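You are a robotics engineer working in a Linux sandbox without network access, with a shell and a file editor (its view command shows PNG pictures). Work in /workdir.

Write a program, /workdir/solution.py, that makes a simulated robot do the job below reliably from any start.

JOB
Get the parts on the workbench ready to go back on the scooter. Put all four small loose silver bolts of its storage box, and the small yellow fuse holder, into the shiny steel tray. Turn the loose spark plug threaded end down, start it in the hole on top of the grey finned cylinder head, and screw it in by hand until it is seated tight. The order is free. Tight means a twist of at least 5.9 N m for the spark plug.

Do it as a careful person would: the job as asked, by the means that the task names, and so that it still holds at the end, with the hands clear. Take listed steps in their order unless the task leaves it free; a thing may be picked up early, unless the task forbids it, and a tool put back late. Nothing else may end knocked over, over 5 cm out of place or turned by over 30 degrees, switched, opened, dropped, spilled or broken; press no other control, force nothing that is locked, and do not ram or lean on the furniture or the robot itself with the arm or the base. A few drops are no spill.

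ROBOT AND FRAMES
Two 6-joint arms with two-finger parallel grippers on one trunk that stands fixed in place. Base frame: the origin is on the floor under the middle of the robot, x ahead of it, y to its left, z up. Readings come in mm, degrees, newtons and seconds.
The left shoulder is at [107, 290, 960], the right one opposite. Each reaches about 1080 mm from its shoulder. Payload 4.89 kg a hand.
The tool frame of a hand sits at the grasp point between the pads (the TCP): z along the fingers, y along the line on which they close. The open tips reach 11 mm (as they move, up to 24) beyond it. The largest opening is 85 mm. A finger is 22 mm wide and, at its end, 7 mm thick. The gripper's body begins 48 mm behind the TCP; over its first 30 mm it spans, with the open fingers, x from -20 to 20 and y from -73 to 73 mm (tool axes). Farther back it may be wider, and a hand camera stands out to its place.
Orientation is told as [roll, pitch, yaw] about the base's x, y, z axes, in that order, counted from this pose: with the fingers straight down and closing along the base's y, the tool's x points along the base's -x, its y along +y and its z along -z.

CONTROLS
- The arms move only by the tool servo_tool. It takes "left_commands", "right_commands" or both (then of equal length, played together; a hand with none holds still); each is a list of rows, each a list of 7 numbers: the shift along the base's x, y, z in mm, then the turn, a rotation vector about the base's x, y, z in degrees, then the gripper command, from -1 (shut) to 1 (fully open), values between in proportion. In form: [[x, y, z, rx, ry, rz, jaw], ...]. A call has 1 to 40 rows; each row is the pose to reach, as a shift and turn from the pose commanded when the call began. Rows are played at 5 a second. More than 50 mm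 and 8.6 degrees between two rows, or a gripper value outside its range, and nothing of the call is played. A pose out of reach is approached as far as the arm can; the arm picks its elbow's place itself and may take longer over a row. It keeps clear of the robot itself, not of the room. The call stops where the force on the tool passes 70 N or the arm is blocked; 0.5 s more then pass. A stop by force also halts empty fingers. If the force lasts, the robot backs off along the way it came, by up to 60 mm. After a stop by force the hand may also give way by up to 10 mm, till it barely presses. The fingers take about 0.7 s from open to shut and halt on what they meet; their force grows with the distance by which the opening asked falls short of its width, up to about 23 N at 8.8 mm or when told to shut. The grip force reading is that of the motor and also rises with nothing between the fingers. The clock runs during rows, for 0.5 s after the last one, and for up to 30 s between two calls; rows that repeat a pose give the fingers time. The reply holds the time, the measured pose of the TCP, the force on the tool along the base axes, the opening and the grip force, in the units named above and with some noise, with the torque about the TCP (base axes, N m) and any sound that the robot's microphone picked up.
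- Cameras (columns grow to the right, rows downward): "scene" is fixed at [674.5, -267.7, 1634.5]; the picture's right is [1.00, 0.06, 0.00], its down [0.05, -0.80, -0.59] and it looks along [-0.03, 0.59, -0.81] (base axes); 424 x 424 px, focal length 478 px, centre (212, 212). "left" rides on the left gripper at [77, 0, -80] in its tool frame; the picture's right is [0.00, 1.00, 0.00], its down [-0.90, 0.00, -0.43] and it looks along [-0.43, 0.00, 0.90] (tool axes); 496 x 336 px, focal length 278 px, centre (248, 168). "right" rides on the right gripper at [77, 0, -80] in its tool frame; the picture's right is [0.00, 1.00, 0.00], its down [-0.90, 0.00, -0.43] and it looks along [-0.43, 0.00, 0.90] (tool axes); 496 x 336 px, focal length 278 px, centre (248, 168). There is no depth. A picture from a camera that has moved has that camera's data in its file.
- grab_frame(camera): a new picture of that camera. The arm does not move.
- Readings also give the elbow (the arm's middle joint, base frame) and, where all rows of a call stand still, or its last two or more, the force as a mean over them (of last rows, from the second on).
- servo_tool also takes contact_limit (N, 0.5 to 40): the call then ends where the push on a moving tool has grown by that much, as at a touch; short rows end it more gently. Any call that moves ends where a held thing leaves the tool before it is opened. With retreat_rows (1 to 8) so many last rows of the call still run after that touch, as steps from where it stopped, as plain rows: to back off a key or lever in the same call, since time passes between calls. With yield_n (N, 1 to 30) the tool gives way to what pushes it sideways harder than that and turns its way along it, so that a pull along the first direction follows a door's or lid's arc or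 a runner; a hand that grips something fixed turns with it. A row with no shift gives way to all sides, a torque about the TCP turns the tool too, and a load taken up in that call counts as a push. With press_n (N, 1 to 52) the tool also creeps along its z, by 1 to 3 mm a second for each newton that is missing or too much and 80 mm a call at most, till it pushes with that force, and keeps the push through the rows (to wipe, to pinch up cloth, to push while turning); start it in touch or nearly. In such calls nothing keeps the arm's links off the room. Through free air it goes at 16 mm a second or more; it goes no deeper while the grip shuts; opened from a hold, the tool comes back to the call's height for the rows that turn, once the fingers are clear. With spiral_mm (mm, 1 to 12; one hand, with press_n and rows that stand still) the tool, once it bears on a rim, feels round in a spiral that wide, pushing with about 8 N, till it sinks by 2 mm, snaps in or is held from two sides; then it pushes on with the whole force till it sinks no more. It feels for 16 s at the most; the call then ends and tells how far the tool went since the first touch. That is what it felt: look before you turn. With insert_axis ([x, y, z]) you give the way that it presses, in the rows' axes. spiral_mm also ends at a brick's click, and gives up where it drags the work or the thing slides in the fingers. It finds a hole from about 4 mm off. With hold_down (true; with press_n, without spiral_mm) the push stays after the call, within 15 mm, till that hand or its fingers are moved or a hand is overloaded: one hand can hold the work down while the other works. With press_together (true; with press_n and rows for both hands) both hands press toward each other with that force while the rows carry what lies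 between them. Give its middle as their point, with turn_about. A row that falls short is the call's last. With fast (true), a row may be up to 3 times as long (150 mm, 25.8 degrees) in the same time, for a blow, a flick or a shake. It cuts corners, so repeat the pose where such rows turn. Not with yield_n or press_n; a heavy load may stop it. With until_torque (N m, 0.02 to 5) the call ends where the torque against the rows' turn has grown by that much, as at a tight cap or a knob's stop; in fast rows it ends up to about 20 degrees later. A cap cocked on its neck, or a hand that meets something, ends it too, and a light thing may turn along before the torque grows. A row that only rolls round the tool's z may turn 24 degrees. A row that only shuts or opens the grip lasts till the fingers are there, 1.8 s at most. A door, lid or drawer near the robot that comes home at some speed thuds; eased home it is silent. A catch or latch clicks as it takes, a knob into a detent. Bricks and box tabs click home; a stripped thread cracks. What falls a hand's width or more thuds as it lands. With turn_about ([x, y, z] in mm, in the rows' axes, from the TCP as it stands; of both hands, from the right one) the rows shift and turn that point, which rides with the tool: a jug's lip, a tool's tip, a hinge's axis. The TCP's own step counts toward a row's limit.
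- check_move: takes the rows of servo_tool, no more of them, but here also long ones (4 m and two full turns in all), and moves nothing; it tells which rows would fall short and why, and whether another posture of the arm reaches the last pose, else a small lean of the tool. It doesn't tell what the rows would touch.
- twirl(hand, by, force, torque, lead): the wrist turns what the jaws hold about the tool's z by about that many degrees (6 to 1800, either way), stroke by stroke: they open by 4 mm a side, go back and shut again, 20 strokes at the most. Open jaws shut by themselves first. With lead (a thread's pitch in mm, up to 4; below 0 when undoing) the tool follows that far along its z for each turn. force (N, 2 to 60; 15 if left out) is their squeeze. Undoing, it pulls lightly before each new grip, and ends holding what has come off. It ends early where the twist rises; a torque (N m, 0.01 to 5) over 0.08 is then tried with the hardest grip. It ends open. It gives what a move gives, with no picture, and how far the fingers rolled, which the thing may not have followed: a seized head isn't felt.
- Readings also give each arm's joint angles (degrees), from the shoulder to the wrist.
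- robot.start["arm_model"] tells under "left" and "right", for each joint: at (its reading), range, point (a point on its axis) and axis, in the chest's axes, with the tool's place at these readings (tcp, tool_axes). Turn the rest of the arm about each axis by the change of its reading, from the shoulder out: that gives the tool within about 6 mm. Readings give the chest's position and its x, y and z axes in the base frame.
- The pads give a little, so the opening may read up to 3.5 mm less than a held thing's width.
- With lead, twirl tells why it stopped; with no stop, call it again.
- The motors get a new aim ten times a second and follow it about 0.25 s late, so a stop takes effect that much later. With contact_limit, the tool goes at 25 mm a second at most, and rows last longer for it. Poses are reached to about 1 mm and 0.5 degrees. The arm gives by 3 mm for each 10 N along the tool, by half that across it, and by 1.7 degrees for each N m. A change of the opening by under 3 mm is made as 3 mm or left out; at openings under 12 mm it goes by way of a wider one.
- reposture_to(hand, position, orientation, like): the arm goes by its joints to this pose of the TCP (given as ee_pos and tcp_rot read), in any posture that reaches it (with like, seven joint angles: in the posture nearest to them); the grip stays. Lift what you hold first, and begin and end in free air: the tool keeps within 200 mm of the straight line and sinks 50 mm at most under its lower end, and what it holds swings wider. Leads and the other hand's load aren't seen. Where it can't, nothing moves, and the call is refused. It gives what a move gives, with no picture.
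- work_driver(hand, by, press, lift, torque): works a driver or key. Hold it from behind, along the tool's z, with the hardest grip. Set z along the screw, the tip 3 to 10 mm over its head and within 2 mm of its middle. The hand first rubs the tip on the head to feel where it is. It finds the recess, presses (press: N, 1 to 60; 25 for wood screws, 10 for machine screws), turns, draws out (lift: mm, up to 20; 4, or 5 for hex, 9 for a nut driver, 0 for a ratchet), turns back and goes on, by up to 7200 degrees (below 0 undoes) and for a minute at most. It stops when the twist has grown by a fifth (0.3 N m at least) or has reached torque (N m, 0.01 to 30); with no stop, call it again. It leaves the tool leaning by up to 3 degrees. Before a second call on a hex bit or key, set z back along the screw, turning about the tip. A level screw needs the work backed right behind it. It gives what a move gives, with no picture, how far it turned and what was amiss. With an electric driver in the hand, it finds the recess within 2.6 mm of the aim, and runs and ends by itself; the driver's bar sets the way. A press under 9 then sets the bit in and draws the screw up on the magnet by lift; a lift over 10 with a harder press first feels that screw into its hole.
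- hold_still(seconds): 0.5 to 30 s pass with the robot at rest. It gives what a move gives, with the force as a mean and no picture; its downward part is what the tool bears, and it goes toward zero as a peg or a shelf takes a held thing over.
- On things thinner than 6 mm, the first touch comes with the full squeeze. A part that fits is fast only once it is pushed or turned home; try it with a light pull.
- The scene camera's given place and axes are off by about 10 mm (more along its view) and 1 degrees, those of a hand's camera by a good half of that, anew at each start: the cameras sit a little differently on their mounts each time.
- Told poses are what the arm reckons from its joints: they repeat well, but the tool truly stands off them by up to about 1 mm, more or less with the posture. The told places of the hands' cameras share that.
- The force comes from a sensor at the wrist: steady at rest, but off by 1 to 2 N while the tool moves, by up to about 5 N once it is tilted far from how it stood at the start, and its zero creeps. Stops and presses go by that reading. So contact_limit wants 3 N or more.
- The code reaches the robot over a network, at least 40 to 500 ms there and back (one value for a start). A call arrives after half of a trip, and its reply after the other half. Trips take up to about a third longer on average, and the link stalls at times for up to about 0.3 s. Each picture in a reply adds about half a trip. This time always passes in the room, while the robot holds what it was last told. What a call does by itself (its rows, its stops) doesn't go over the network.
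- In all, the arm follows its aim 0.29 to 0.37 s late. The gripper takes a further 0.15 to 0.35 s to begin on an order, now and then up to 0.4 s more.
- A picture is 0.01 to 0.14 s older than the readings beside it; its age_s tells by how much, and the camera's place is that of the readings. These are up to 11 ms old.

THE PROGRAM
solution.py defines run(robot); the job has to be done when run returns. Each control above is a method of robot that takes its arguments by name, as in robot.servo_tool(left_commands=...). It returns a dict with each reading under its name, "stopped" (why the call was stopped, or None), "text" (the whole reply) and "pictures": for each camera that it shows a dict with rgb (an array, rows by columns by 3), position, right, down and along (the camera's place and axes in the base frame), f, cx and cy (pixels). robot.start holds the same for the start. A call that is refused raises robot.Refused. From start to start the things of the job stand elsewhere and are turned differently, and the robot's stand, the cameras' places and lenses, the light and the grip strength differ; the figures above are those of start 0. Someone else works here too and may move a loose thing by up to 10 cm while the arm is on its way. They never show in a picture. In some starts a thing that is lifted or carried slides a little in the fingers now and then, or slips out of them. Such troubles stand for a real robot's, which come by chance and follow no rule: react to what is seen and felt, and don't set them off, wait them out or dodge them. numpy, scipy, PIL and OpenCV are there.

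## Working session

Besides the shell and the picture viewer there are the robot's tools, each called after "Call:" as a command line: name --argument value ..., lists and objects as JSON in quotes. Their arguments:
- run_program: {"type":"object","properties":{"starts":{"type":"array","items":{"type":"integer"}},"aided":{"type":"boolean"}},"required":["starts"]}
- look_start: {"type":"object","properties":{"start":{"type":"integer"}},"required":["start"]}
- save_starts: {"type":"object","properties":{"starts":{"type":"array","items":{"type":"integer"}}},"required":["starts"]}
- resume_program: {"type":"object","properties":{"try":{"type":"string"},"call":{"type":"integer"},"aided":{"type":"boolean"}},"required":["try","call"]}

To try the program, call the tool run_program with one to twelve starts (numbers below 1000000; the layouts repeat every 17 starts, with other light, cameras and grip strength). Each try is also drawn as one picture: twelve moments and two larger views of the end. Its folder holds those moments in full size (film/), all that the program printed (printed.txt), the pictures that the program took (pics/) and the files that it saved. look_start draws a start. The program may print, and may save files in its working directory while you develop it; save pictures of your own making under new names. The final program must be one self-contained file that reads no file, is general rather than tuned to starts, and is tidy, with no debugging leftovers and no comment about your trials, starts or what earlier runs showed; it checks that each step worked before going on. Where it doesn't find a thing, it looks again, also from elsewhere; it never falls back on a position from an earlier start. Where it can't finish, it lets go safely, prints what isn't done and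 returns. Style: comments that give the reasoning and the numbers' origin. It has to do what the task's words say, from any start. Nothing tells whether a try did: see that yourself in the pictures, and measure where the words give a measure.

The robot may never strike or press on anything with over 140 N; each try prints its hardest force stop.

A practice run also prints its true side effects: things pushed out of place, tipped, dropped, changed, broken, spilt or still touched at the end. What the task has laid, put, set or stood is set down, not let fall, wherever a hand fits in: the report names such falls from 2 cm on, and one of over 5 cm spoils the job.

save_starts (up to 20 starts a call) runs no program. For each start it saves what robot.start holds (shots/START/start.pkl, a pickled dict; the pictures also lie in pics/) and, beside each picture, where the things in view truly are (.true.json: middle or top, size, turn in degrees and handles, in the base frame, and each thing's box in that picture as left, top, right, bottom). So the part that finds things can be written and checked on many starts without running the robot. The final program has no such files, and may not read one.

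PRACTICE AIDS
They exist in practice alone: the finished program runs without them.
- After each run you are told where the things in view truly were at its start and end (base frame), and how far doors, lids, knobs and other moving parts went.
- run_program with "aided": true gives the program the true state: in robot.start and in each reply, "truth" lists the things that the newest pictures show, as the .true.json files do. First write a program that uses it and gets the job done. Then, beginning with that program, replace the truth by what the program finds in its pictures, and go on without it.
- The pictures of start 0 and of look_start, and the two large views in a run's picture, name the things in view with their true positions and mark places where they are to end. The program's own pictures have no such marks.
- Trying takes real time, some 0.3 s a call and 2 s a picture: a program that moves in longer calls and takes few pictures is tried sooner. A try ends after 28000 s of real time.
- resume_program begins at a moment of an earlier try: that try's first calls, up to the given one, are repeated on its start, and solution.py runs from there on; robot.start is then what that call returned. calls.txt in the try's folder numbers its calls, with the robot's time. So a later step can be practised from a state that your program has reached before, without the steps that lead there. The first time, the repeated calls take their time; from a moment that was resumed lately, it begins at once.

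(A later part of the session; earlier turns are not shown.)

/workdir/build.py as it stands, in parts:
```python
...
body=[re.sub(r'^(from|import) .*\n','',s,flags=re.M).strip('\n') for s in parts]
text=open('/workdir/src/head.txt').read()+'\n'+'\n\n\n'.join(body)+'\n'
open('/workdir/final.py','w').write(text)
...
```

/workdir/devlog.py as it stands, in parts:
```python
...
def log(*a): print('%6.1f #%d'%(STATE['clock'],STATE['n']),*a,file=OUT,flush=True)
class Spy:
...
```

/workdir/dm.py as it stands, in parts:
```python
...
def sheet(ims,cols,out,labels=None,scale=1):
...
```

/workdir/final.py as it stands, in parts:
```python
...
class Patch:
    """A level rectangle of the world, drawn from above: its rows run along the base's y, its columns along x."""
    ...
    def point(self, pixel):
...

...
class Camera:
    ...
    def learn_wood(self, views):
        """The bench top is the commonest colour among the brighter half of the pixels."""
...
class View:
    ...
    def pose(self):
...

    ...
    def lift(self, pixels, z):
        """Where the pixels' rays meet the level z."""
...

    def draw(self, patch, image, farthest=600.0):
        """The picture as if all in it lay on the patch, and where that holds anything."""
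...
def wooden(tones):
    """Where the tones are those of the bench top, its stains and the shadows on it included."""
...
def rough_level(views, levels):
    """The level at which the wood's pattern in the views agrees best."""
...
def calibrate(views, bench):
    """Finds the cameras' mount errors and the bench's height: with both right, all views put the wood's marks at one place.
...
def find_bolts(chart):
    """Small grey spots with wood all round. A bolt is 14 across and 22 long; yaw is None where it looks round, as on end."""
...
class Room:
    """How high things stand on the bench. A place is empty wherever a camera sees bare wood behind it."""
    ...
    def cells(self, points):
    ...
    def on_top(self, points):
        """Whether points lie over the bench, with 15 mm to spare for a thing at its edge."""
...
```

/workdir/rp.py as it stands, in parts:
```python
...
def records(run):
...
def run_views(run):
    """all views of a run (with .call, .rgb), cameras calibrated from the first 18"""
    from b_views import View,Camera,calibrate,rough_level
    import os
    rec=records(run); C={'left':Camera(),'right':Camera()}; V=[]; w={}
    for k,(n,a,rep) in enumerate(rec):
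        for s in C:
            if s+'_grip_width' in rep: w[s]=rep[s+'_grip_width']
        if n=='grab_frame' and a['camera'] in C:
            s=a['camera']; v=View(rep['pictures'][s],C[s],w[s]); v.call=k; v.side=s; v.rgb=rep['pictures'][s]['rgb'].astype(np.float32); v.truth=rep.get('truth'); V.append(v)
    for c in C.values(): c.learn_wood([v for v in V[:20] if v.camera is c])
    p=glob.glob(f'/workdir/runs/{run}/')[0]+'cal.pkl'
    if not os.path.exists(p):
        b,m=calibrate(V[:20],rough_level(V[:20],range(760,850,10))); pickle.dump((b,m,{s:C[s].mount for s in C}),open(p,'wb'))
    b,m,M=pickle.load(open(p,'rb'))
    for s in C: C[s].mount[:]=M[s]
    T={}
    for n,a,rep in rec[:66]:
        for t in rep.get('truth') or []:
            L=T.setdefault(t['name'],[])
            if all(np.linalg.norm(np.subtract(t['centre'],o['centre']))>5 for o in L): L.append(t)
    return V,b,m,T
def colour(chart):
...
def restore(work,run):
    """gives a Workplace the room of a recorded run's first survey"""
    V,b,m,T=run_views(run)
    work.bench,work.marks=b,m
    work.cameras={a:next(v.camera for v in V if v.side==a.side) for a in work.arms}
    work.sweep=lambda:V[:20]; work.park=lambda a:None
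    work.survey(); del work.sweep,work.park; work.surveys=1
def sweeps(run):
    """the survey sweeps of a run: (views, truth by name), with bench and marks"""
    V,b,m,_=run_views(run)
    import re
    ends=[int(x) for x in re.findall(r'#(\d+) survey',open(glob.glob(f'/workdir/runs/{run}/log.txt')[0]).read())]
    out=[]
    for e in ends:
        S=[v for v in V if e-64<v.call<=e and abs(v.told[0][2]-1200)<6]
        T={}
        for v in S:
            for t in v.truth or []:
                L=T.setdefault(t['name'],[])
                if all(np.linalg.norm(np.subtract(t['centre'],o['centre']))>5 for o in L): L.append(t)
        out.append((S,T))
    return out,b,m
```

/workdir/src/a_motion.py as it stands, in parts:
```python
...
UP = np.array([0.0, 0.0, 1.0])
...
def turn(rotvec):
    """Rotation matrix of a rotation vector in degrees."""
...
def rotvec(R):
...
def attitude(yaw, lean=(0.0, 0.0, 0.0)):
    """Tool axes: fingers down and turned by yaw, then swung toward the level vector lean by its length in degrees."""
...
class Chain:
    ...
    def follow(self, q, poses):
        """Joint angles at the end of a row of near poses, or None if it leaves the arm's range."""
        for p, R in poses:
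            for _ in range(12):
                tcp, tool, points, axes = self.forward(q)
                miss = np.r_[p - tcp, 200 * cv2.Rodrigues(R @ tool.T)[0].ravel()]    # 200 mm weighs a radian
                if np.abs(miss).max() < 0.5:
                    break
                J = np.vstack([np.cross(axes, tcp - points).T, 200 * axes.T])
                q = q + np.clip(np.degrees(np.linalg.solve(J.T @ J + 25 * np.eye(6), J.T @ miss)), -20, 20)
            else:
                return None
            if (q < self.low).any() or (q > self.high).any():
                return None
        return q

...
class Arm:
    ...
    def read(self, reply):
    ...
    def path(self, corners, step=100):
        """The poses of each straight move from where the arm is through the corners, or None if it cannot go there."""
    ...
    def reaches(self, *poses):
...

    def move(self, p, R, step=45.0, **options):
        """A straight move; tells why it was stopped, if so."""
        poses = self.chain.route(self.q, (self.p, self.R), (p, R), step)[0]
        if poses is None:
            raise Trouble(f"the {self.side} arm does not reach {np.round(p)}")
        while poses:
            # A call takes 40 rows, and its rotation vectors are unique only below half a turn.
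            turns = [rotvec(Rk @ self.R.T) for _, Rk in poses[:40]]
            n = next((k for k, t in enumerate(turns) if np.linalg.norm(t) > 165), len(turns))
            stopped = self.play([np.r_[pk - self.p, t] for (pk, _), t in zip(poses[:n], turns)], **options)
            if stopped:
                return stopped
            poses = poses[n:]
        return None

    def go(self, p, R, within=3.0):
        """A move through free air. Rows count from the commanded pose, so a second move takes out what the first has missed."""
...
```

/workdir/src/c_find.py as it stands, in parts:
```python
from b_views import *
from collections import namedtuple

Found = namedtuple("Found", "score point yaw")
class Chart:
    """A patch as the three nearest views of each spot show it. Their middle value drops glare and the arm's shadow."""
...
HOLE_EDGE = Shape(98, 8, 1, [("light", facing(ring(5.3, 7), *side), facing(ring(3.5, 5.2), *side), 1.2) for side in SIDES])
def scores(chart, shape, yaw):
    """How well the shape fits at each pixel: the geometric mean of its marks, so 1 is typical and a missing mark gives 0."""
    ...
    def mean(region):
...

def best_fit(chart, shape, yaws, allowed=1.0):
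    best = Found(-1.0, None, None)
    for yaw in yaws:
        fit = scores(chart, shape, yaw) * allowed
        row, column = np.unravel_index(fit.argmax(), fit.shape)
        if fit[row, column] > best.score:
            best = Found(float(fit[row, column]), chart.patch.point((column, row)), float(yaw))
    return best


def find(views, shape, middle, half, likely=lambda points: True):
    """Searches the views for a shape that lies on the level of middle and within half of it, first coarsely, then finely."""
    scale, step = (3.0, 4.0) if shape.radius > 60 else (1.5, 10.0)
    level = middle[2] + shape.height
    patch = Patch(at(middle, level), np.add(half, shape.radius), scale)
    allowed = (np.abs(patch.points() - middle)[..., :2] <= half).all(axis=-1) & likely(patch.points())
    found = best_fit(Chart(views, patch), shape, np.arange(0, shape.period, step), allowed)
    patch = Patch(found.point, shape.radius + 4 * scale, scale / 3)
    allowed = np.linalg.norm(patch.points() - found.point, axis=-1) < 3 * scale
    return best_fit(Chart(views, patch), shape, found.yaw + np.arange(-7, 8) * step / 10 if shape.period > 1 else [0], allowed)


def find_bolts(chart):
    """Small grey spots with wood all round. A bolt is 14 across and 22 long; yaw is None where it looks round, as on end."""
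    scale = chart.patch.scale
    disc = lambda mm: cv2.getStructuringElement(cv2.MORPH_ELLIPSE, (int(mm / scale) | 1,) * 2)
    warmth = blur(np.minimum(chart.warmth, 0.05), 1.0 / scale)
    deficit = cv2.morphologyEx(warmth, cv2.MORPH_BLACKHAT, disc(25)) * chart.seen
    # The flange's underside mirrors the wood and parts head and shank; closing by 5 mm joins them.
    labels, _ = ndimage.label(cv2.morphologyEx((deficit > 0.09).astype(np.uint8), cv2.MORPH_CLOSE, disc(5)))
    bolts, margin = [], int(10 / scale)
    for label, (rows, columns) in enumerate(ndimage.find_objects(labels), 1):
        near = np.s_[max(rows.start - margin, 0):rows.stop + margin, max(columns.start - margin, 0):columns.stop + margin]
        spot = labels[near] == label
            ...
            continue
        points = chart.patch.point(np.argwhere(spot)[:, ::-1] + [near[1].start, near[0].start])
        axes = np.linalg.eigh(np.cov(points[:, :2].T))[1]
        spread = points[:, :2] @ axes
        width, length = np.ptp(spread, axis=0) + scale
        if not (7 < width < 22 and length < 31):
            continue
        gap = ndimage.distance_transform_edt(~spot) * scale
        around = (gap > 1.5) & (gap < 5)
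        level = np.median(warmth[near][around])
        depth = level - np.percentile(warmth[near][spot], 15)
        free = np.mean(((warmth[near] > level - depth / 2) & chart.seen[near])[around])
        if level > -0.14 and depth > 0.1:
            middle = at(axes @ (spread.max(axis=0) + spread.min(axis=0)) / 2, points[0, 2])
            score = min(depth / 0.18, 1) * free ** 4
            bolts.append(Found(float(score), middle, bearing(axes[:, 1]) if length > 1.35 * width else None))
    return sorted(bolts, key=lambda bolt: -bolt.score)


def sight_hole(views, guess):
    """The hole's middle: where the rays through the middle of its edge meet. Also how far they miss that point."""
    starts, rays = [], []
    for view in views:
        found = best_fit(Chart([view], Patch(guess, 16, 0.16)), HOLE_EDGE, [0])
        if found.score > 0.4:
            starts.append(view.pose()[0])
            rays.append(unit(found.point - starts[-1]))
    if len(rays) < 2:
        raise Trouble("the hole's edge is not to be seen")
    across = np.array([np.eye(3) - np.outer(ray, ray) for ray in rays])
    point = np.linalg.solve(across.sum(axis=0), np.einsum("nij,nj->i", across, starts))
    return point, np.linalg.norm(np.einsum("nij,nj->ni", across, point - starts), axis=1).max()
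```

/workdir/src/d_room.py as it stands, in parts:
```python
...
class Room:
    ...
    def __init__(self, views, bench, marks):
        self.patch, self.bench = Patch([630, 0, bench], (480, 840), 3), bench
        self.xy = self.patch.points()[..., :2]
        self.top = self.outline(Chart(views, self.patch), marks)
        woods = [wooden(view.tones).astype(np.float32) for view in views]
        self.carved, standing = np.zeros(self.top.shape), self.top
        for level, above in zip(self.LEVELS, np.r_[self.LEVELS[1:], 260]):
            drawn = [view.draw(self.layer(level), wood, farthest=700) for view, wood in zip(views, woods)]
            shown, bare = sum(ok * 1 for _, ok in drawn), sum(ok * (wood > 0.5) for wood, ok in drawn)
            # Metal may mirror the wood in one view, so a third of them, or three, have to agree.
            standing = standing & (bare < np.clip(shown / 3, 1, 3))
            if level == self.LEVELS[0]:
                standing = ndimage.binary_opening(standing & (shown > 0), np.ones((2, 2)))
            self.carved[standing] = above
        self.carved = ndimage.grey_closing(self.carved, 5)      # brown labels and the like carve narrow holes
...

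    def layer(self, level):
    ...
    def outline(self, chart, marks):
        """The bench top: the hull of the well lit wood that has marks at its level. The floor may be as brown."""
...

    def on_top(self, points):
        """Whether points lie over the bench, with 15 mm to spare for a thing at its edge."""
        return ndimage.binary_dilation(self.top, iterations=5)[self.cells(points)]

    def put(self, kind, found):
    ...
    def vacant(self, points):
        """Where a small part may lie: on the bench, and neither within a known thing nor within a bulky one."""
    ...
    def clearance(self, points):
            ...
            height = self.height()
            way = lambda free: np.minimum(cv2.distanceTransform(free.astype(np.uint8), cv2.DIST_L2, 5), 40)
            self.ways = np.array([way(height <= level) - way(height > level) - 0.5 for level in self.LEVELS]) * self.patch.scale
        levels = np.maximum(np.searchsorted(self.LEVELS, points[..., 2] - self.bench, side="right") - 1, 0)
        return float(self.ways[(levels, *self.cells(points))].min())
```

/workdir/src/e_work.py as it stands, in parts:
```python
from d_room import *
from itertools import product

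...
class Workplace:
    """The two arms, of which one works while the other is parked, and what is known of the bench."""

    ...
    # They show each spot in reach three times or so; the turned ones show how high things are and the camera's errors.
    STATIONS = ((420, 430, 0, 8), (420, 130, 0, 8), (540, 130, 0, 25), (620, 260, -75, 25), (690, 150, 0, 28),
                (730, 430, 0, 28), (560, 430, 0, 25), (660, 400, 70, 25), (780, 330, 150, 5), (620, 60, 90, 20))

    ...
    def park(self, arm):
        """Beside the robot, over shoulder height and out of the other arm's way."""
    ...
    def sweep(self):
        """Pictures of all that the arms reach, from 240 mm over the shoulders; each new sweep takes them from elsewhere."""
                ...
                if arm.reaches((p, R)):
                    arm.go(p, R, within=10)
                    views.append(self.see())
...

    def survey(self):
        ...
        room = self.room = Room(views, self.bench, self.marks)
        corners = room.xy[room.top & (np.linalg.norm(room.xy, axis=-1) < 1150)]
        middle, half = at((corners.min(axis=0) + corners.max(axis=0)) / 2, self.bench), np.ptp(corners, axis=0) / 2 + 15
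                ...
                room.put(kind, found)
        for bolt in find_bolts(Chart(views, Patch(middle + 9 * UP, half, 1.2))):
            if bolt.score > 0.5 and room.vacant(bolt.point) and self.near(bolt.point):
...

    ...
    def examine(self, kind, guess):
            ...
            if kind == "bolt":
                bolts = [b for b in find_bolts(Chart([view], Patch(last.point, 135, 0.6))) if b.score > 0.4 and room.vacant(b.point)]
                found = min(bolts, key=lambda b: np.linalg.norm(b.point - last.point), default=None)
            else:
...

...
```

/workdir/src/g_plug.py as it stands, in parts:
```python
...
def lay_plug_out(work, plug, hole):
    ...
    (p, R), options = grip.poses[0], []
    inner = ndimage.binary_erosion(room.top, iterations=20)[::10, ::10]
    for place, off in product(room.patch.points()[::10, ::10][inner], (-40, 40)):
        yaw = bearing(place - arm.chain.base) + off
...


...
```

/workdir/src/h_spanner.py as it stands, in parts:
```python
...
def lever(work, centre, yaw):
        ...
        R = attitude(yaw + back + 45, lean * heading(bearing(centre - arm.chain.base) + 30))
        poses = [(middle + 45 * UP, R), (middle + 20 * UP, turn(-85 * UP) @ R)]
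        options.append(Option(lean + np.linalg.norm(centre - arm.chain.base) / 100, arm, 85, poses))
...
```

```bash
cd /workdir; python - <<'E'
import re
def sub(path,old,new,count=1):
    s=open(path).read(); assert s.count(old)>=1,(path,old[:60]); open(path,'w').write(s.replace(old,new,count))
# --- motion
sub('src/a_motion.py','''        """Joint angles at the end of a row of near poses, or None if it leaves the arm's range."""
        for p, R in poses:''','''        """Joint angles at the end of a row of near poses, or None if it leaves the arm's range."""
        low, high = np.minimum(self.low, q - 1), np.maximum(self.high, q + 1)   # an arm that stands at a limit may leave it
        for p, R in poses:''')
sub('src/a_motion.py','if (q < self.low).any() or (q > self.high).any():','if (q < low).any() or (q > high).any():')
sub('src/a_motion.py','''    def move(self, p, R, step=45.0, **options):''','''    def hindered(self, *poses):
        """Whether the robot's own body or the other arm is in the way to poses that the arm reaches."""
        way = [pose for leg in self.path(poses, step=45) for pose in leg]
        rows = [[*map(float, p - self.p), *map(float, rotvec(R @ self.R.T)), 0] for p, R in way[::-(len(way) // 40 + 1)][::-1]]
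        return "fall short" in self.robot.check_move(**{f"{self.side}_commands": rows})["text"]

    def move(self, p, R, step=45.0, **options):''')
# --- find
sub('src/c_find.py','''def best_fit(chart, shape, yaws, allowed=1.0):
    best = Found(-1.0, None, None)
    for yaw in yaws:
        fit = scores(chart, shape, yaw) * allowed
        row, column = np.unravel_index(fit.argmax(), fit.shape)
        if fit[row, column] > best.score:
            best = Found(float(fit[row, column]), chart.patch.point((column, row)), float(yaw))
    return best
''','''def best_fits(chart, shape, yaws, allowed=1.0):
    """The places at which the shape fits, the best first and each a radius away from those before it."""
    best, turned, points = -1.0, 0.0, chart.patch.points()
    for yaw in yaws:
        fit = scores(chart, shape, yaw) * allowed
        best, turned = np.maximum(fit, best), np.where(fit > best, yaw, turned)
    while True:
        peak = np.unravel_index(best.argmax(), best.shape)
        yield Found(float(best[peak]), points[peak], float(turned[peak]))
        best[np.linalg.norm(points - points[peak], axis=-1) < shape.radius] = 0
''')
sub('src/c_find.py','''    found = best_fit(Chart(views, patch), shape, np.arange(0, shape.period, step), allowed)
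    patch = Patch(found.point, shape.radius + 4 * scale, scale / 3)
    allowed = np.linalg.norm(patch.points() - found.point, axis=-1) < 3 * scale
    return best_fit(Chart(views, patch), shape, found.yaw + np.arange(-7, 8) * step / 10 if shape.period > 1 else [0], allowed)
''','''    rough, fine = list(islice(best_fits(Chart(views, patch), shape, np.arange(0, shape.period, step), allowed), 4)), []
    for found in rough:
        if found.score >= 0.75 * rough[0].score:                # a coarse step may cost a quarter of the score
            patch = Patch(found.point, shape.radius + 4 * scale, scale / 3)
            allowed = np.linalg.norm(patch.points() - found.point, axis=-1) < 3 * scale
            yaws = found.yaw + np.arange(-7, 8) * step / 10 if shape.period > 1 else [0]
            fine.append(next(best_fits(Chart(views, patch), shape, yaws, allowed)))
    return max(fine, key=lambda found: found.score)
''')
sub('src/c_find.py','found = best_fit(Chart([view], Patch(guess, 16, 0.16)), HOLE_EDGE, [0])','found = next(best_fits(Chart([view], Patch(guess, 16, 0.16)), HOLE_EDGE, [0]))')
sub('src/c_find.py','from collections import namedtuple','from collections import namedtuple\nfrom itertools import islice')
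sub('src/head.txt','from itertools import product','from itertools import islice, product')
sub('src/h_spanner.py','(middle + 20 * UP, turn(-85 * UP) @ R)','(middle + 45 * UP, turn(-85 * UP) @ R)')
sub('src/e_work.py','''    STATIONS = ((420, 430, 0, 8), (420, 130, 0, 8), (540, 130, 0, 25), (620, 260, -75, 25), (690, 150, 0, 28),
                (730, 430, 0, 28), (560, 430, 0, 25), (660, 400, 70, 25), (780, 330, 150, 5), (620, 60, 90, 20))''','''    STATIONS = ((420, 430, 0, 8), (210, 200, 0, 25), (420, 130, 0, 8), (540, 130, 0, 25), (620, 260, -75, 25), (690, 150, 0, 28),
                (730, 430, 0, 28), (560, 430, 0, 25), (660, 400, 70, 25), (780, 330, 150, 5), (620, 60, 90, 20))''')
sub('src/e_work.py','arm.go(p, R, within=10)','arm.go(p, R, within=np.inf)                 # any place near the station will do')
E
cat > solution.py <<'E'
import sys; sys.path.insert(0,'/workdir/src'); sys.path.insert(0,'/workdir')
from i_job import *
from devlog import Spy,log
def run(robot):
    work=Workplace(Spy(robot))
    for arm in work.arms: work.park(arm)
    V=work.sweep(); log('survey',len(V),[v.told[0] for v in V])
    work.park(work.arm)
    arm=work.arms[1]
    print(len(V),arm.hindered((np.array([393.4,228.1,824.6]),attitude(-179,(45,0.8,0)))), arm.hindered((np.array([393.4,228.1,900]),attitude(-179,(45,0.8,0)))), work.arms[0].hindered((np.array([230.,236,825]),attitude(0))))
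E
```

```text
(no output)
```

Call:
run_program --starts '[6]' --aided true

```text
start 6: the program ran to its end; ended at 90 s after 75 calls; force stops 0; side effects: none; picture: runs/032_start6/film.png
truly, at the start (base frame, mm): box bolt middle [350.0, -7.0, 807.0], turned -93.0 degrees; parts tray middle [472.0, 115.0, 812.0], turned -9.0 degrees; box bolt middle [320.0, 73.0, 807.0], turned -96.0 degrees; box bolt middle [301.0, 116.0, 811.0], turned 21.0 degrees; box bolt middle [230.0, 236.0, 811.0], turned 61.0 degrees; fuse holder middle [254.0, 153.0, 806.0], turned -66.0 degrees; cylinder head middle [650.0, 170.0, 849.0], turned -90.0 degrees; scooter battery middle [670.0, -50.0, 850.0], turned -15.0 degrees; drive case cover middle [550.0, 419.0, 813.0], turned -90.0 degrees; 8 mm T-wrench middle [565.0, -102.0, 806.0], turned 0.0 degrees; plug spanner middle [740.0, 457.0, 811.0], turned 0.0 degrees; spark plug middle [416.0, 230.0, 808.0], turned -90.0 degrees; air box lid middle [880.0, -120.0, 871.0], turned -90.0 degrees; lid middle [910.0, 510.0, 1015.0], turned -80.0 degrees; measuring jug middle [890.0, 150.0, 872.0], turned -90.0 degrees; air filter box middle [880.0, -100.0, 825.0], turned -90.0 degrees
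truly, at the end (base frame, mm): box bolt middle [350.0, -7.0, 807.0], turned -93.0 degrees; parts tray middle [472.0, 115.0, 812.0], turned -9.0 degrees; box bolt middle [320.0, 73.0, 807.0], turned -96.0 degrees; box bolt middle [301.0, 116.0, 811.0], turned 21.0 degrees; box bolt middle [230.0, 236.0, 811.0], turned 61.0 degrees; fuse holder middle [254.0, 153.0, 806.0], turned -66.0 degrees; cylinder head middle [650.0, 170.0, 849.0], turned -90.0 degrees; drive case cover middle [550.0, 419.0, 813.0], turned -90.0 degrees; spark plug middle [416.0, 230.0, 808.0], turned -90.0 degrees
truly, parts that move: left bench drawer slides from 0 (shut) to 340 (open) mm: 0 at the start, 0 to 0 on the way, 0 at the end
22 True True False
```

```bash
cd /workdir; python - <<'E'
from rp import *
for n,a,r in records('032_start6'):
    if n=='check_move': print(len(list(a.values())[0]),r['text'])
E
```

```text
29 right hand would fall short: row 29 (row 29: the arm would meet the other arm; short by 27.0 mm and 350.0 degrees; no clear posture reaches the last pose from here; it does with the tool turned by [11.0, 0.0, 11.0] degrees about the base axes)
29 right hand would fall short: row 29 (row 29: joint 6 at its end (1 is at the shoulder); short by 5.0 mm and 51.0 degrees; another posture of the arm reaches the last pose)
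10 every row is in reach
```

Call:
run_program --starts '[1,8]' --aided true

```text
start 1: the program ran to its end; ended at 102 s after 75 calls; force stops 0; side effects: none; picture: runs/033_start1/film.png
truly, at the start (base frame, mm): box bolt middle [450.0, -107.0, 807.0], turned -93.0 degrees; parts tray middle [550.0, -20.0, 812.0], turned -90.0 degrees; box bolt middle [420.0, -27.0, 807.0], turned -96.0 degrees; box bolt middle [331.0, 251.0, 811.0], turned 37.0 degrees; box bolt middle [356.0, 1.0, 811.0], turned -106.0 degrees; fuse holder middle [517.0, 269.0, 806.0], turned 89.0 degrees; cylinder head middle [750.0, 70.0, 849.0], turned -90.0 degrees; drive case cover middle [650.0, 319.0, 813.0], turned -90.0 degrees; spark plug middle [516.0, 130.0, 808.0], turned -90.0 degrees; plug spanner middle [840.0, 357.0, 811.0], turned 0.0 degrees; scooter battery middle [770.0, -150.0, 850.0], turned -15.0 degrees; 8 mm T-wrench middle [665.0, -202.0, 806.0], turned 0.0 degrees
truly, at the end (base frame, mm): box bolt middle [450.0, -107.0, 807.0], turned -93.0 degrees; parts tray middle [550.0, -20.0, 812.0], turned -90.0 degrees; box bolt middle [420.0, -27.0, 807.0], turned -96.0 degrees; box bolt middle [331.0, 251.0, 811.0], turned 37.0 degrees; box bolt middle [356.0, 1.0, 811.0], turned -106.0 degrees; fuse holder middle [517.0, 269.0, 806.0], turned 89.0 degrees; cylinder head middle [750.0, 70.0, 849.0], turned -90.0 degrees
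truly, parts that move: left bench drawer slides from 0 (shut) to 340 (open) mm: 0 at the start, 0 to 0 on the way, 0 at the end
22 True True False

start 8: the program ran to its end; ended at 112 s after 75 calls; force stops 0; side effects: none; picture: runs/033_start8/film.png
truly, at the start (base frame, mm): box bolt middle [400.0, -257.0, 807.0], turned -93.0 degrees; parts tray middle [500.0, -170.0, 812.0], turned -90.0 degrees; box bolt middle [370.0, -177.0, 807.0], turned -96.0 degrees; box bolt middle [505.0, 53.0, 811.0], turned 142.0 degrees; box bolt middle [318.0, 133.0, 811.0], turned 100.0 degrees; fuse holder middle [286.0, -21.0, 806.0], turned -90.0 degrees; cylinder head middle [700.0, -80.0, 849.0], turned -90.0 degrees; drive case cover middle [600.0, 169.0, 813.0], turned -90.0 degrees; plug spanner middle [790.0, 207.0, 811.0], turned 0.0 degrees; scooter battery middle [720.0, -300.0, 850.0], turned -15.0 degrees; 8 mm T-wrench middle [615.0, -352.0, 806.0], turned 0.0 degrees; spark plug middle [466.0, -20.0, 808.0], turned -90.0 degrees; motor oil bottle middle [960.0, 260.0, 911.0], turned -80.0 degrees; funnel middle [940.0, 100.0, 862.0], turned -90.0 degrees; air box lid middle [930.0, -370.0, 871.0], turned -90.0 degrees
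truly, at the end (base frame, mm): box bolt middle [400.0, -257.0, 807.0], turned -93.0 degrees; parts tray middle [500.0, -170.0, 812.0], turned -90.0 degrees; box bolt middle [370.0, -177.0, 807.0], turned -96.0 degrees; box bolt middle [505.0, 53.0, 811.0], turned 142.0 degrees; box bolt middle [318.0, 133.0, 811.0], turned 100.0 degrees; fuse holder middle [286.0, -21.0, 806.0], turned -90.0 degrees; cylinder head middle [700.0, -80.0, 849.0], turned -90.0 degrees; 8 mm T-wrench middle [615.0, -352.0, 806.0], turned 0.0 degrees
truly, parts that move: left bench drawer slides from 0 (shut) to 340 (open) mm: 0 at the start, 0 to 0 on the way, 0 at the end
22 True True False
```

```bash
cd /workdir; cat > ed.py <<'E'
def sub(path,old,new,count=1):
    path='/workdir/src/'+path if '/' not in path else path
    s=open(path).read(); assert s.count(old)>=1,(path,old[:60]); open(path,'w').write(s.replace(old,new,count))
E
python - <<'E'
from ed import sub
sub('a_motion.py','''        rows = [[*map(float, p - self.p), *map(float, rotvec(R @ self.R.T)), 0] for p, R in way[::-(len(way) // 40 + 1)][::-1]]
''','''        rows, last = [], np.zeros(3)
        for p, R in way[::-(len(way) // 40 + 1)][::-1]:
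            # Past half a turn, the rotation vector has to grow on instead of flipping over.
            short = rotvec(R @ self.R.T)
            last = min(short, short * (1 - 360 / max(np.linalg.norm(short), 1e-9)), key=lambda v: np.linalg.norm(v - last))
            rows.append([*map(float, p - self.p), *map(float, last), 0])
''')
sub('/workdir/rp.py','for c in C.values(): c.learn_wood([v for v in V[:20] if v.camera is c])',"N=20 if int(run[:3])<32 else 22\n    for c in C.values(): c.learn_wood([v for v in V[:N] if v.camera is c])")
sub('/workdir/rp.py','calibrate(V[:20],rough_level(V[:20],range(760,850,10)))','calibrate(V[:N],rough_level(V[:N],range(760,850,10)))')
sub('/workdir/rp.py','for n,a,rep in rec[:66]:','for n,a,rep in rec[:72]:')
sub('/workdir/rp.py','work.sweep=lambda:V[:20]','work.sweep=lambda:V[:20 if int(run[:3])<32 else 22]')
sub('/workdir/rp.py','e-64<v.call<=e','e-(64 if int(run[:3])<32 else 70)<v.call<=e')
E
cat > t_v.py <<'E'
from rp import *
from i_job import *
ims=[]
for run,pt in (('033_start1',(331,251)),('032_start6',(230,236)),('033_start8',(286,-21))):
    S,b,m=sweeps(run); V,T=S[0]; room=Room(V,b,m); patch=Patch([*pt,b+9],45,0.6)
    print(run,len(V),b)
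    c=Chart(V,patch); im=colour(c); top=room.top[room.cells(patch.points())][::-1]
    im[top&~ndimage.binary_erosion(top,border_value=1)]=(255,0,0); ims.append(im)
    print([(round(f.score,2),f.point[:2]) for f in find_bolts(Chart(V,Patch([*pt,b+9],45,1.2)))])
    k=0
    for v in sorted(V,key=lambda v:np.linalg.norm(v.pose()[0]-patch.middle)):
        c=Chart([v],patch)
        if c.seen[75,75] and k<5: ims.append(colour(c)); k+=1; print('  ',v.pose()[0],[(round(f.score,2),f.point[:2]) for f in find_bolts(c)])
    ims+= [np.zeros_like(ims[0])]*(5-k)
sheet(ims,6,'v/a.png',scale=1.6)
E
python t_v.py
```

```text
033_start1 22 800.1977019486293
[(0.41, array([331.25, 250.83]))]
   [ 207.36  202.77 1199.68] [(1.0, array([333.82, 251.52]))]
   [ 416.89  132.38 1199.34] [(0.35, array([331.1 , 252.61]))]
   [ 417.88  432.87 1199.45] [(0.28, array([332.36, 247.22]))]
   [ 617.36   56.7  1198.8 ] [(0.14, array([330.02, 252.21]))]
032_start6 22 799.7232484466424
[(0.98, array([231.11, 233.71]))]
   [ 210.99  201.69 1203.9 ] [(1.0, array([230.91, 234.53]))]
033_start8 22 799.6661843495972
[(1.0, array([286.1 , -39.54]))]
   [ 424.27 -127.55 1198.71] [(1.0, array([286.94, -39.29]))]
   [ 213.49 -198.73 1199.82] []
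   [ 420.26  128.11 1196.11] [(1.0, array([287.23, -36.  ]))]
   [ 214.27  198.78 1195.81] [(1.0, array([283.47, -35.08])), (0.86, array([285.39,   0.94]))]
```

View /workdir/v/a.png

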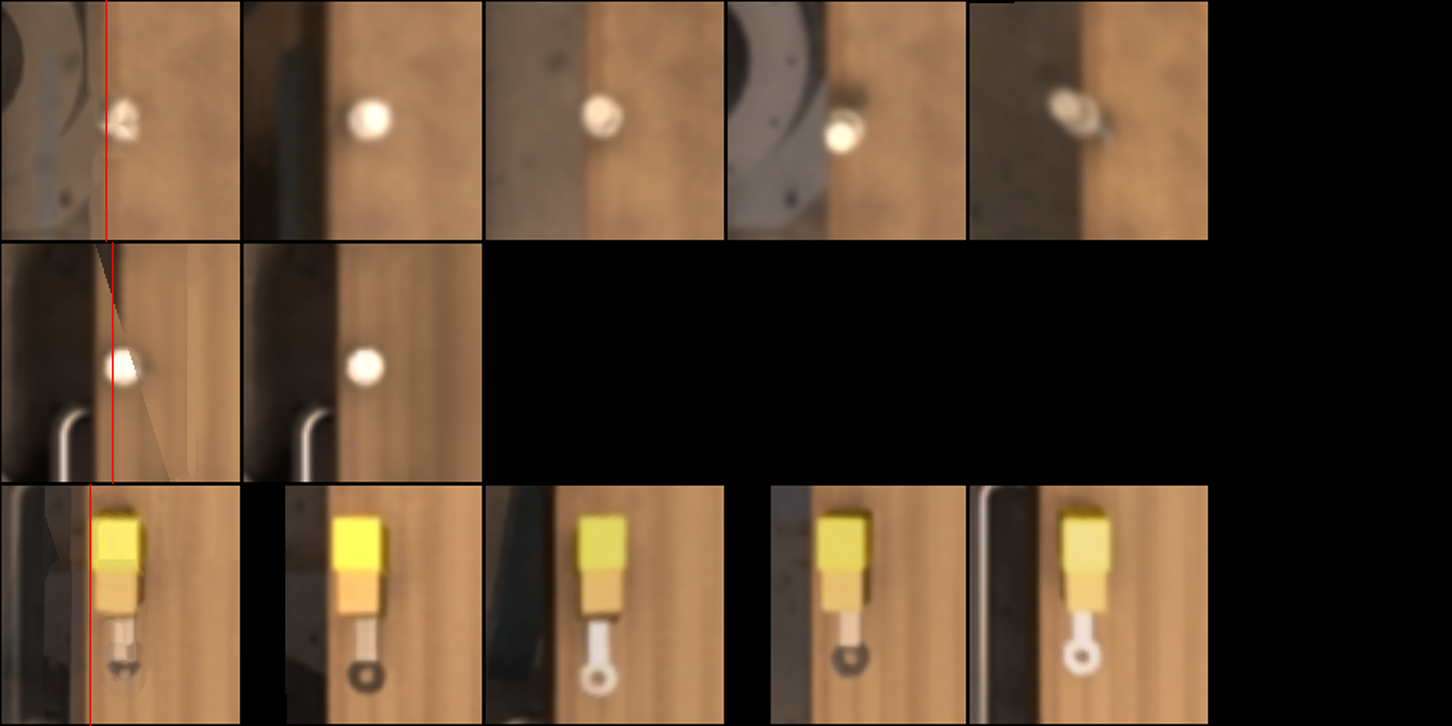

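```bash
cd /workdir; cat > t_w.py <<'E'
from rp import *
from i_job import *
import os
def all_sweeps(old=True):
    for run in sorted(os.path.basename(p) for p in glob.glob('runs/0[3-9]*')):
        if not os.path.exists(f'runs/{run}/rec.pkl') or 'survey' not in open(f'runs/{run}/log.txt').read(): continue
        S,b,m=sweeps(run)
        for k,(V,T) in enumerate(S):
            if len(V)>=18: yield f'{run}.{k}',V,T,b,m
if __name__=='__main__':
  for name,V,T,b,m in all_sweeps():
    room=Room(V,b,m); out=[]
    true=[np.array(t['centre']) for t in T.get('box bolt',[])]
    for bolt in find_bolts(Chart(V,Patch([630,0,b+9],(480,840),1.2))):
        if bolt.score<0.15 or not room.on_top(bolt.point): continue
        ok=any(np.linalg.norm((t-bolt.point)[:2])<12 for t in true)
        if any(np.linalg.norm((t['centre']-bolt.point)[:2])<r for n,r in(('fuse holder',40),('parts tray',80),('cylinder head',110),('spark plug',40)) for t in T.get(n,[])) and not ok: continue
        cs=[Chart([v],Patch(bolt.point,36,1.2)) for v in V]
        sc=sorted((max((x.score for x in find_bolts(c) if np.linalg.norm(x.point-bolt.point)<10),default=0) for c in cs if c.seen[22:39,22:39].all()),reverse=True)
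        if ok and bolt.score>0.8 and np.median(sc)>0.8: out.append('T'); continue
        if not ok and (not sc or sc[0]<0.2): out.append('f'); continue
        out.append(('T' if ok else 'F')+f"{tuple(int(x) for x in bolt.point[:2])}{'B' if room.bulky[room.cells(bolt.point)] else ''} {bolt.score:.2f} "+''.join('%d'%min(9,s*10) for s in sc))
    print(name,len(true),' | '.join(out),flush=True)
E
python t_w.py
```

```text
030_start1.0 4 T | T | T | F(996, 404)B 0.95 99990 | f | f | F(592, 206) 0.33 33332 | F(605, 440) 0.31 333222 | F(709, 205) 0.30 333222210 | F(697, 441) 0.29 3332222 | F(918, -721) 0.28 2 | f | T(331, 251) 0.26 322 | F(587, 328) 0.25 320 | F(715, 328) 0.23 22200 | f | f | f
030_start1.1 4 T | T | T | F(1039, 400)B 1.00 90 | F(1009, 400)B 0.79 99 | T(328, 249)B 0.33 5410 | F(697, 440) 0.32 3322210 | F(605, 440) 0.29 333322 | F(710, 205) 0.26 333222210 | F(592, 206) 0.26 33322220 | f | F(584, 328) 0.22 200 | f | f
030_start1.2 4 T | T | T | F(996, 406)B 0.91 99990 | f | F(605, 441) 0.31 33222 | T(332, 249) 0.30 30 | F(697, 442) 0.30 3321 | F(591, 206) 0.29 3332 | F(709, 206) 0.28 3333220 | F(587, 328) 0.25 33220 | f | F(716, 328) 0.19 3221100 | f | f
030_start1.3 4 T | T | T | f | f | F(709, 206) 0.33 3333222200 | F(605, 440) 0.32 332221 | F(696, 440) 0.29 3332221 | F(592, 206) 0.29 3333222 | F(920, -725)B 0.22 22 | T(333, 250) 0.22 222 | F(585, 330) 0.22 3200 | f | f | f
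030_start1.4 4 T | T | T | F(998, 405)B 0.93 999 | F(1044, 399)B 0.91 90 | f | f | f | F(697, 441) 0.32 333222 | T(330, 251) 0.29 610 | F(710, 205) 0.29 322222210 | F(592, 206)B 0.29 3332200 | F(604, 441) 0.28 333222 | F(587, 328) 0.28 32210 | F(716, 328) 0.22 222110 | F(921, -722)B 0.22 2 | f | f | f | f | f
030_start10.0 4 T | T | T | T | F(1049, 258)B 0.99 98 | F(746, 289) 0.34 43333200 | F(654, 288) 0.30 433320 | F(642, 55)B 0.28 3222222 | F(761, 55) 0.26 432222211 | F(767, 178) 0.24 2222221100 | F(635, 179) 0.24 43222200 | F(1034, -240) 0.18 300 | f
030_start10.1 4 T | T | T | T | F(1076, 266)B 1.00 9 | F(1053, 258)B 0.73 99 | f | F(642, 55) 0.33 33222210 | F(655, 291) 0.32 4433320 | F(636, 178) 0.28 43322200 | F(748, 290) 0.28 333332220 | F(762, 54) 0.25 32222222 | f | F(768, 178) 0.22 2222222210 | f
030_start10.2 4 T | T | f | T | T | F(1009, -270) 0.47 3000 | F(746, 288) 0.35 332210 | F(656, 289) 0.29 33320 | F(760, 55) 0.27 443322222 | F(642, 55) 0.27 32222221 | F(767, 178) 0.23 222221100 | F(636, 179) 0.21 322200 | f
030_start10.3 4 T | T | T | T | F(655, 290) 0.33 333320 | F(747, 290) 0.31 43332200 | F(641, 55) 0.30 33220 | F(761, 55) 0.27 332222221 | F(635, 179) 0.23 33322200 | f | f | F(767, 178) 0.21 3222211100 | f
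030_start10.4 4 f | T | T | f | T | T | F(907, -105) 0.70 80000 | F(910, -73) 0.54 9000 | F(655, 290) 0.31 4333222 | f | f | F(641, 55) 0.30 33322222110 | F(746, 288) 0.29 3332222 | F(635, 179) 0.29 3322220000 | F(761, 54) 0.26 332222221 | F(768, 179) 0.22 2222222100
030_start10.5 4 T | f | F(746, 291) 0.31 333322 | F(654, 290) 0.30 322 | F(642, 54) 0.29 3322220 | F(761, 55) 0.27 3332222221 | F(766, 178) 0.27 222222110 | f | F(635, 179) 0.19 3222100
030_start13.0 4 T | T | T | T | F(1102, 207) 0.79 9 | F(956, -100) 0.31 90000 | F(704, 241) 0.31 3333321 | F(686, 128)B 0.30 333222000 | F(690, 5) 0.27 32222220 | F(797, 241) 0.27 333222221 | F(817, 129) 0.21 222211110 | F(810, 5) 0.20 32221 | f
030_start13.1 4 T | F(905, -277) 1.00 20000 | T | T | T | F(1102, 205) 0.79 9 | f | f | F(704, 240) 0.33 433333310 | F(798, 240) 0.26 3332220 | F(686, 129)B 0.25 3322222000 | F(689, 6) 0.24 22222222 | f | F(811, 6) 0.19 2210 | F(819, 128) 0.19 2211110
030_start13.2 4 T | T | T | T | f | F(1101, 210) 0.75 9 | f | F(796, 239) 0.30 333222 | F(704, 241) 0.29 3333220 | F(691, 5) 0.29 32222210 | f | F(685, 129) 0.25 332222200 | F(812, 4) 0.24 222222110 | F(817, 127) 0.21 2222210000
030_start13.3 4 T | T | T | T | F(704, 241) 0.33 333333210 | F(797, 240) 0.31 333322220 | F(690, 6) 0.29 3222220 | F(685, 128) 0.26 33222000 | F(809, 5) 0.22 322221110 | F(817, 129) 0.20 222211100 | f
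030_start13.4 4 T | T | T | T | F(962, -123) 0.82 9300 | F(1102, 207) 0.81 9 | f | f | F(796, 239) 0.33 332220 | F(704, 241) 0.33 33333320 | f | F(686, 129) 0.30 3222222220 | F(691, 4) 0.27 32222221 | f | f | F(813, 4) 0.22 2221 | f | F(818, 129) 0.17 2211110
030_start13.5 4 T | T | T | T | F(1101, 208) 0.77 99 | F(691, 5) 0.30 322211 | F(797, 241) 0.29 33332220 | F(703, 240) 0.28 333320 | F(810, 5) 0.25 33222221 | F(685, 128) 0.24 32222200 | F(817, 129) 0.20 2222111100 | f
030_start13.6 4 T | T | T | T | F(1101, 204) 0.81 9 | F(968, -150) 0.66 60000 | F(704, 240) 0.33 43333332200 | F(798, 240) 0.28 333322220 | F(689, 6) 0.25 2222222110 | F(686, 128) 0.23 33322222100 | F(811, 6) 0.21 2222210 | F(818, 129) 0.19 22221100
030_start13.7 4 f | T | T | T | T | F(1101, 209) 0.79 9 | F(704, 241) 0.35 43333210 | F(796, 239) 0.32 332221 | F(691, 5) 0.28 3222222211 | F(811, 4) 0.24 3222222221 | F(685, 129) 0.23 222222200 | f | F(818, 127) 0.17 222111100
030_start6.0 4 T | T | T | F(607, 306) 0.41 433 | f | F(493, 305) 0.33 33 | F(596, 542) 0.31 33 | F(488, 429) 0.29 321 | F(819, -619) 0.24 220 | F(504, 544) 0.23 32 | f | f
030_start6.1 4 T | T | T | f | f | f | F(607, 305) 0.35 333200 | F(490, 305) 0.33 3300 | F(597, 540) 0.31 33322 | F(505, 540) 0.30 4322 | f | F(486, 427) 0.24 21100 | f | f | f
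030_start6.2 4 T | T | T | f | f | F(493, 306)B 0.33 43 | F(597, 542) 0.30 33 | F(610, 304) 0.26 33220 | F(504, 542) 0.22 32 | f | f | f | f | F(616, 428) 0.17 33220 | F(485, 428) 0.16 32
030_start6.3 4 f | T | T | T | F(914, 504)B 0.85 90000 | F(487, 428) 0.39 32 | F(608, 305)B 0.35 4332 | F(597, 540) 0.32 43322 | f | F(490, 306) 0.27 333 | F(503, 542) 0.26 32 | f | F(819, -621) 0.20 221
030_start6.4 4 T | T | T | T(226, 234) 0.82 200 | f | f | f | f | F(598, 542) 0.30 32 | F(493, 304) 0.29 33210 | F(505, 541) 0.28 32 | F(609, 304) 0.26 4322 | F(486, 428) 0.25 221100 | f | F(616, 428) 0.21 222220 | f | f | f | f
030_start6.5 4 T | T | T | F(906, 519)B 1.00 9900 | f | F(492, 308) 0.32 333 | F(596, 541) 0.32 330 | f | f | F(615, 428) 0.26 2220000 | F(609, 304) 0.23 3333 | F(502, 543) 0.22 32 | T(230, 232) 0.22 2 | F(486, 428) 0.19 221 | f | f
030_start6.6 4 T | T | T | f | F(609, 305) 0.37 432200 | F(493, 307) 0.34 3320 | F(504, 541) 0.31 322 | F(597, 541) 0.30 33321 | f | f | f | f
032_start6.0 4 T | T | T | T | f | F(608, 307) 0.39 4322 | f | f | F(596, 541) 0.31 333 | F(493, 306) 0.31 330 | F(488, 429) 0.28 332 | F(504, 544) 0.21 32 | f | F(822, -623)B 0.20 210 | f
033_start1.0 4 T | T | T | F(995, 404)B 1.00 99990 | f | T(331, 250)B 0.41 9321 | F(605, 440) 0.31 333222 | F(592, 206) 0.31 332220 | F(697, 441) 0.31 3332222 | F(709, 205) 0.29 4433222220 | F(587, 327) 0.25 330 | F(918, -721)B 0.25 2 | f | F(716, 328) 0.20 222000 | f | f | f
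033_start8.0 4 T | T | T | T | F(643, 290) 0.34 3322000 | F(540, 56) 0.29 333320 | F(658, 56) 0.26 4332222 | F(534, 180) 0.25 22210000 | F(664, 181) 0.23 222222200 | F(553, 291) 0.22 3320 | F(680, -345)B 0.22 20000 | f
```

```bash
cd /workdir; python - <<'E'
from ed import sub
sub('c_find.py','''def find_bolts(chart):
    """Small grey spots with wood all round. A bolt is 14 across and 22 long; yaw is None where it looks round, as on end."""
    scale = chart.patch.scale
''','''def grey_spots(chart, inset):
    """Spots of a bolt's size, 14 across and 22 long, with wood all round as far as the bench goes; yaw is None if round."""
    scale, top = chart.patch.scale, inset(chart.patch.points()) > 0
''')
sub('c_find.py','''        around = (gap > 1.5) & (gap < 5)
        level''','''        around = (gap > 1.5) & (gap < 5) & top[near]
        if around.sum() * scale ** 2 < 60:
            continue
        level''')
sub('c_find.py','''    return sorted(bolts, key=lambda bolt: -bolt.score)
''','''    return bolts


def find_bolts(views, middle, half, inset):
    """Grey spots, each rated by the better half of the views: where tall things hide the wood, the chart has spots of its own."""
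    for spot in grey_spots(Chart(views, Patch(middle, half, 1.2)), inset):
        charts = [Chart([view], Patch(spot.point, 36, 1.2)) for view in views] if spot.score > 0.2 else []
        votes = sorted(max((s.score for s in grey_spots(chart, inset) if np.linalg.norm(s.point - spot.point) < 10), default=0)
                       for chart in charts if chart.seen[tuple(chart.patch.half)])
        if votes:
            yield spot._replace(score=float(np.mean(votes[len(votes) // 2:])))
''')
sub('d_room.py','''        self.top = self.outline(Chart(views, self.patch), marks)
        woods = [wooden(view.tones).astype(np.float32) for view in views]
        self.carved, standing = np.zeros(self.top.shape), self.top
        for level, above in zip(self.LEVELS, np.r_[self.LEVELS[1:], 260]):
            drawn = [view.draw(self.layer(level), wood, farthest=700) for view, wood in zip(views, woods)]
            shown, bare = sum(ok * 1 for _, ok in drawn), sum(ok * (wood > 0.5) for wood, ok in drawn)
''','''        standing = self.outline(Chart(views, self.patch), marks)
        self.insets, self.carved = self.distances(standing), np.zeros(standing.shape)
        # A ray that passes the bench's edge tells nothing, unless it meets a floor that looks like the wood.
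        ends = [view.lift(np.dstack(np.indices(view.clear.shape)[::-1]), bench) for view in views]
        woods = [np.float32(np.dstack([wooden(view.tones), self.inset(end) > 0])) for view, end in zip(views, ends)]
        for level, above in zip(self.LEVELS, np.r_[self.LEVELS[1:], 260]):
            drawn = [view.draw(self.layer(level), wood, farthest=700) for view, wood in zip(views, woods)]
            shown = sum(ok * (wood.max(axis=-1) > 0.5) for wood, ok in drawn)
            bare = sum(ok * (wood[..., 0] > 0.5) for wood, ok in drawn)
''')
sub('d_room.py','''    def on_top(self, points):
        """Whether points lie over the bench, with 15 mm to spare for a thing at its edge."""
        return ndimage.binary_dilation(self.top, iterations=5)[self.cells(points)]
''','''    def distances(self, region):
        """How far each cell lies within the region; below 0 outside it."""
        within = lambda cells: np.minimum(cv2.distanceTransform(cells.astype(np.uint8), cv2.DIST_L2, 5), 40)
        return (within(region) - within(~region) - 0.5) * self.patch.scale

    def inset(self, points):
        """How far points lie within the bench's edge."""
        return self.insets[self.cells(points)]

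    def on_top(self, points):
        return self.inset(points) > -15                         # a thing may jut out over the edge
''')
sub('d_room.py','''            way = lambda free: np.minimum(cv2.distanceTransform(free.astype(np.uint8), cv2.DIST_L2, 5), 40)
            self.ways = np.array([way(height <= level) - way(height > level) - 0.5 for level in self.LEVELS]) * self.patch.scale
''','''            self.ways = np.array([self.distances(height <= level) for level in self.LEVELS])
''')
sub('e_work.py','corners = room.xy[room.top & (np.linalg.norm','corners = room.xy[(room.insets > 0) & (np.linalg.norm')
sub('e_work.py','''        for bolt in find_bolts(Chart(views, Patch(middle + 9 * UP, half, 1.2))):''','''        for bolt in find_bolts(views, middle + 9 * UP, half, room.inset):''')
sub('e_work.py','''                bolts = [b for b in find_bolts(Chart([view], Patch(last.point, 135, 0.6))) if b.score > 0.4 and room.vacant(b.point)]
''','''                spots = grey_spots(Chart([view], Patch(last.point, 135, 0.6)), room.inset)
                bolts = [spot for spot in spots if spot.score > 0.45 and room.vacant(spot.point)]
''')
sub('g_plug.py','''    inner = ndimage.binary_erosion(room.top, iterations=20)[::10, ::10]
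    for place, off in product(room.patch.points()[::10, ::10][inner], (-40, 40)):''','''    for place, off in product(room.patch.points()[::10, ::10][room.insets[::10, ::10] > 60], (-40, 40)):''')
E
cat > t_v.py <<'E'
from t_w import *
import time
ims=[]
for name,V,T,b,m in all_sweeps():
    t=time.time(); room=Room(V,b,m); out=[]; t1=time.time()-t
    true=[np.array(t['centre']) for t in T.get('box bolt',[])]
    for bolt in find_bolts(V,np.array([630,0,b+9]),(480,840),room.inset):
        ok=any(np.linalg.norm((t-bolt.point)[:2])<12 for t in true)
        if any(np.linalg.norm((t['centre']-bolt.point)[:2])<r for n,r in(('fuse holder',40),('parts tray',80),('cylinder head',110),('spark plug',40)) for t in T.get(n,[])) and not ok: continue
        B='B' if room.bulky[room.cells(bolt.point)] else ''
        if ok and bolt.score>0.85 and not B: out.append('T'); continue
        if not ok and (bolt.score<0.45 or not room.on_top(bolt.point)): continue
        out.append(('T' if ok else 'F')+f"{tuple(int(x) for x in bolt.point[:2])}{B} {bolt.score:.2f}")
    print(name,'%.0f %.0f'%(t1,time.time()-t),len(true),' '.join(out),flush=True)
    if name in('033_start1.0','032_start6.0','033_start8.0','030_start13.1'): ims.append(np.where(room.insets>0,40+room.carved*0.8,0)[::-1])
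sheet(ims,4,'v/a.png')
E
python t_v.py
```

```text
030_start1.0 4 7 4 T T T T F(996, 404)B 1.00
030_start1.1 4 8 4 T T T T F(1039, 400)B 1.00 F(1009, 400)B 1.00
030_start1.2 5 8 4 T T T T F(996, 406)B 1.00
030_start1.3 5 8 4 T T T T
030_start1.4 5 8 4 T T T T(330, 251) 0.81 F(1044, 399)B 1.00 F(998, 405)B 1.00
030_start10.0 5 8 4 T T T T F(1049, 258)B 0.94
030_start10.1 5 8 4 T T T T F(1053, 258)B 1.00 F(1076, 266)B 1.00
030_start10.2 5 8 4 T T T T
030_start10.3 5 8 4 T T T T
030_start10.4 5 8 4 T T F(910, -73) 0.50 T T
030_start10.5 4 7 4 T
030_start13.0 4 7 4 T T T T F(1102, 207) 1.00
030_start13.1 4 7 4 T T T T
030_start13.2 4 7 4 T T T T
030_start13.3 4 7 4 T T T T
030_start13.4 4 7 4 T T F(962, -123) 0.68 T T
030_start13.5 4 7 4 T T T T F(1101, 208) 1.00
030_start13.6 4 7 4 T T T T
030_start13.7 4 7 4 T T T T F(1101, 209) 1.00
030_start6.0 4 7 4 T T T F(224, 283) 0.79
030_start6.1 4 7 4 T T T
030_start6.2 4 7 4 T T T T
030_start6.3 4 7 4 T T T
030_start6.4 4 7 4 T T T T(226, 234) 0.23
030_start6.5 4 7 4 T T T T(230, 232) 0.42 F(906, 519)B 1.00
030_start6.6 4 7 4 T T T
032_start6.0 4 7 4 T T T T(230, 233)B 1.00 F(223, 281) 0.63
033_start1.0 4 7 4 T T T T F(995, 404)B 1.00
033_start8.0 4 7 4 T T T T
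```

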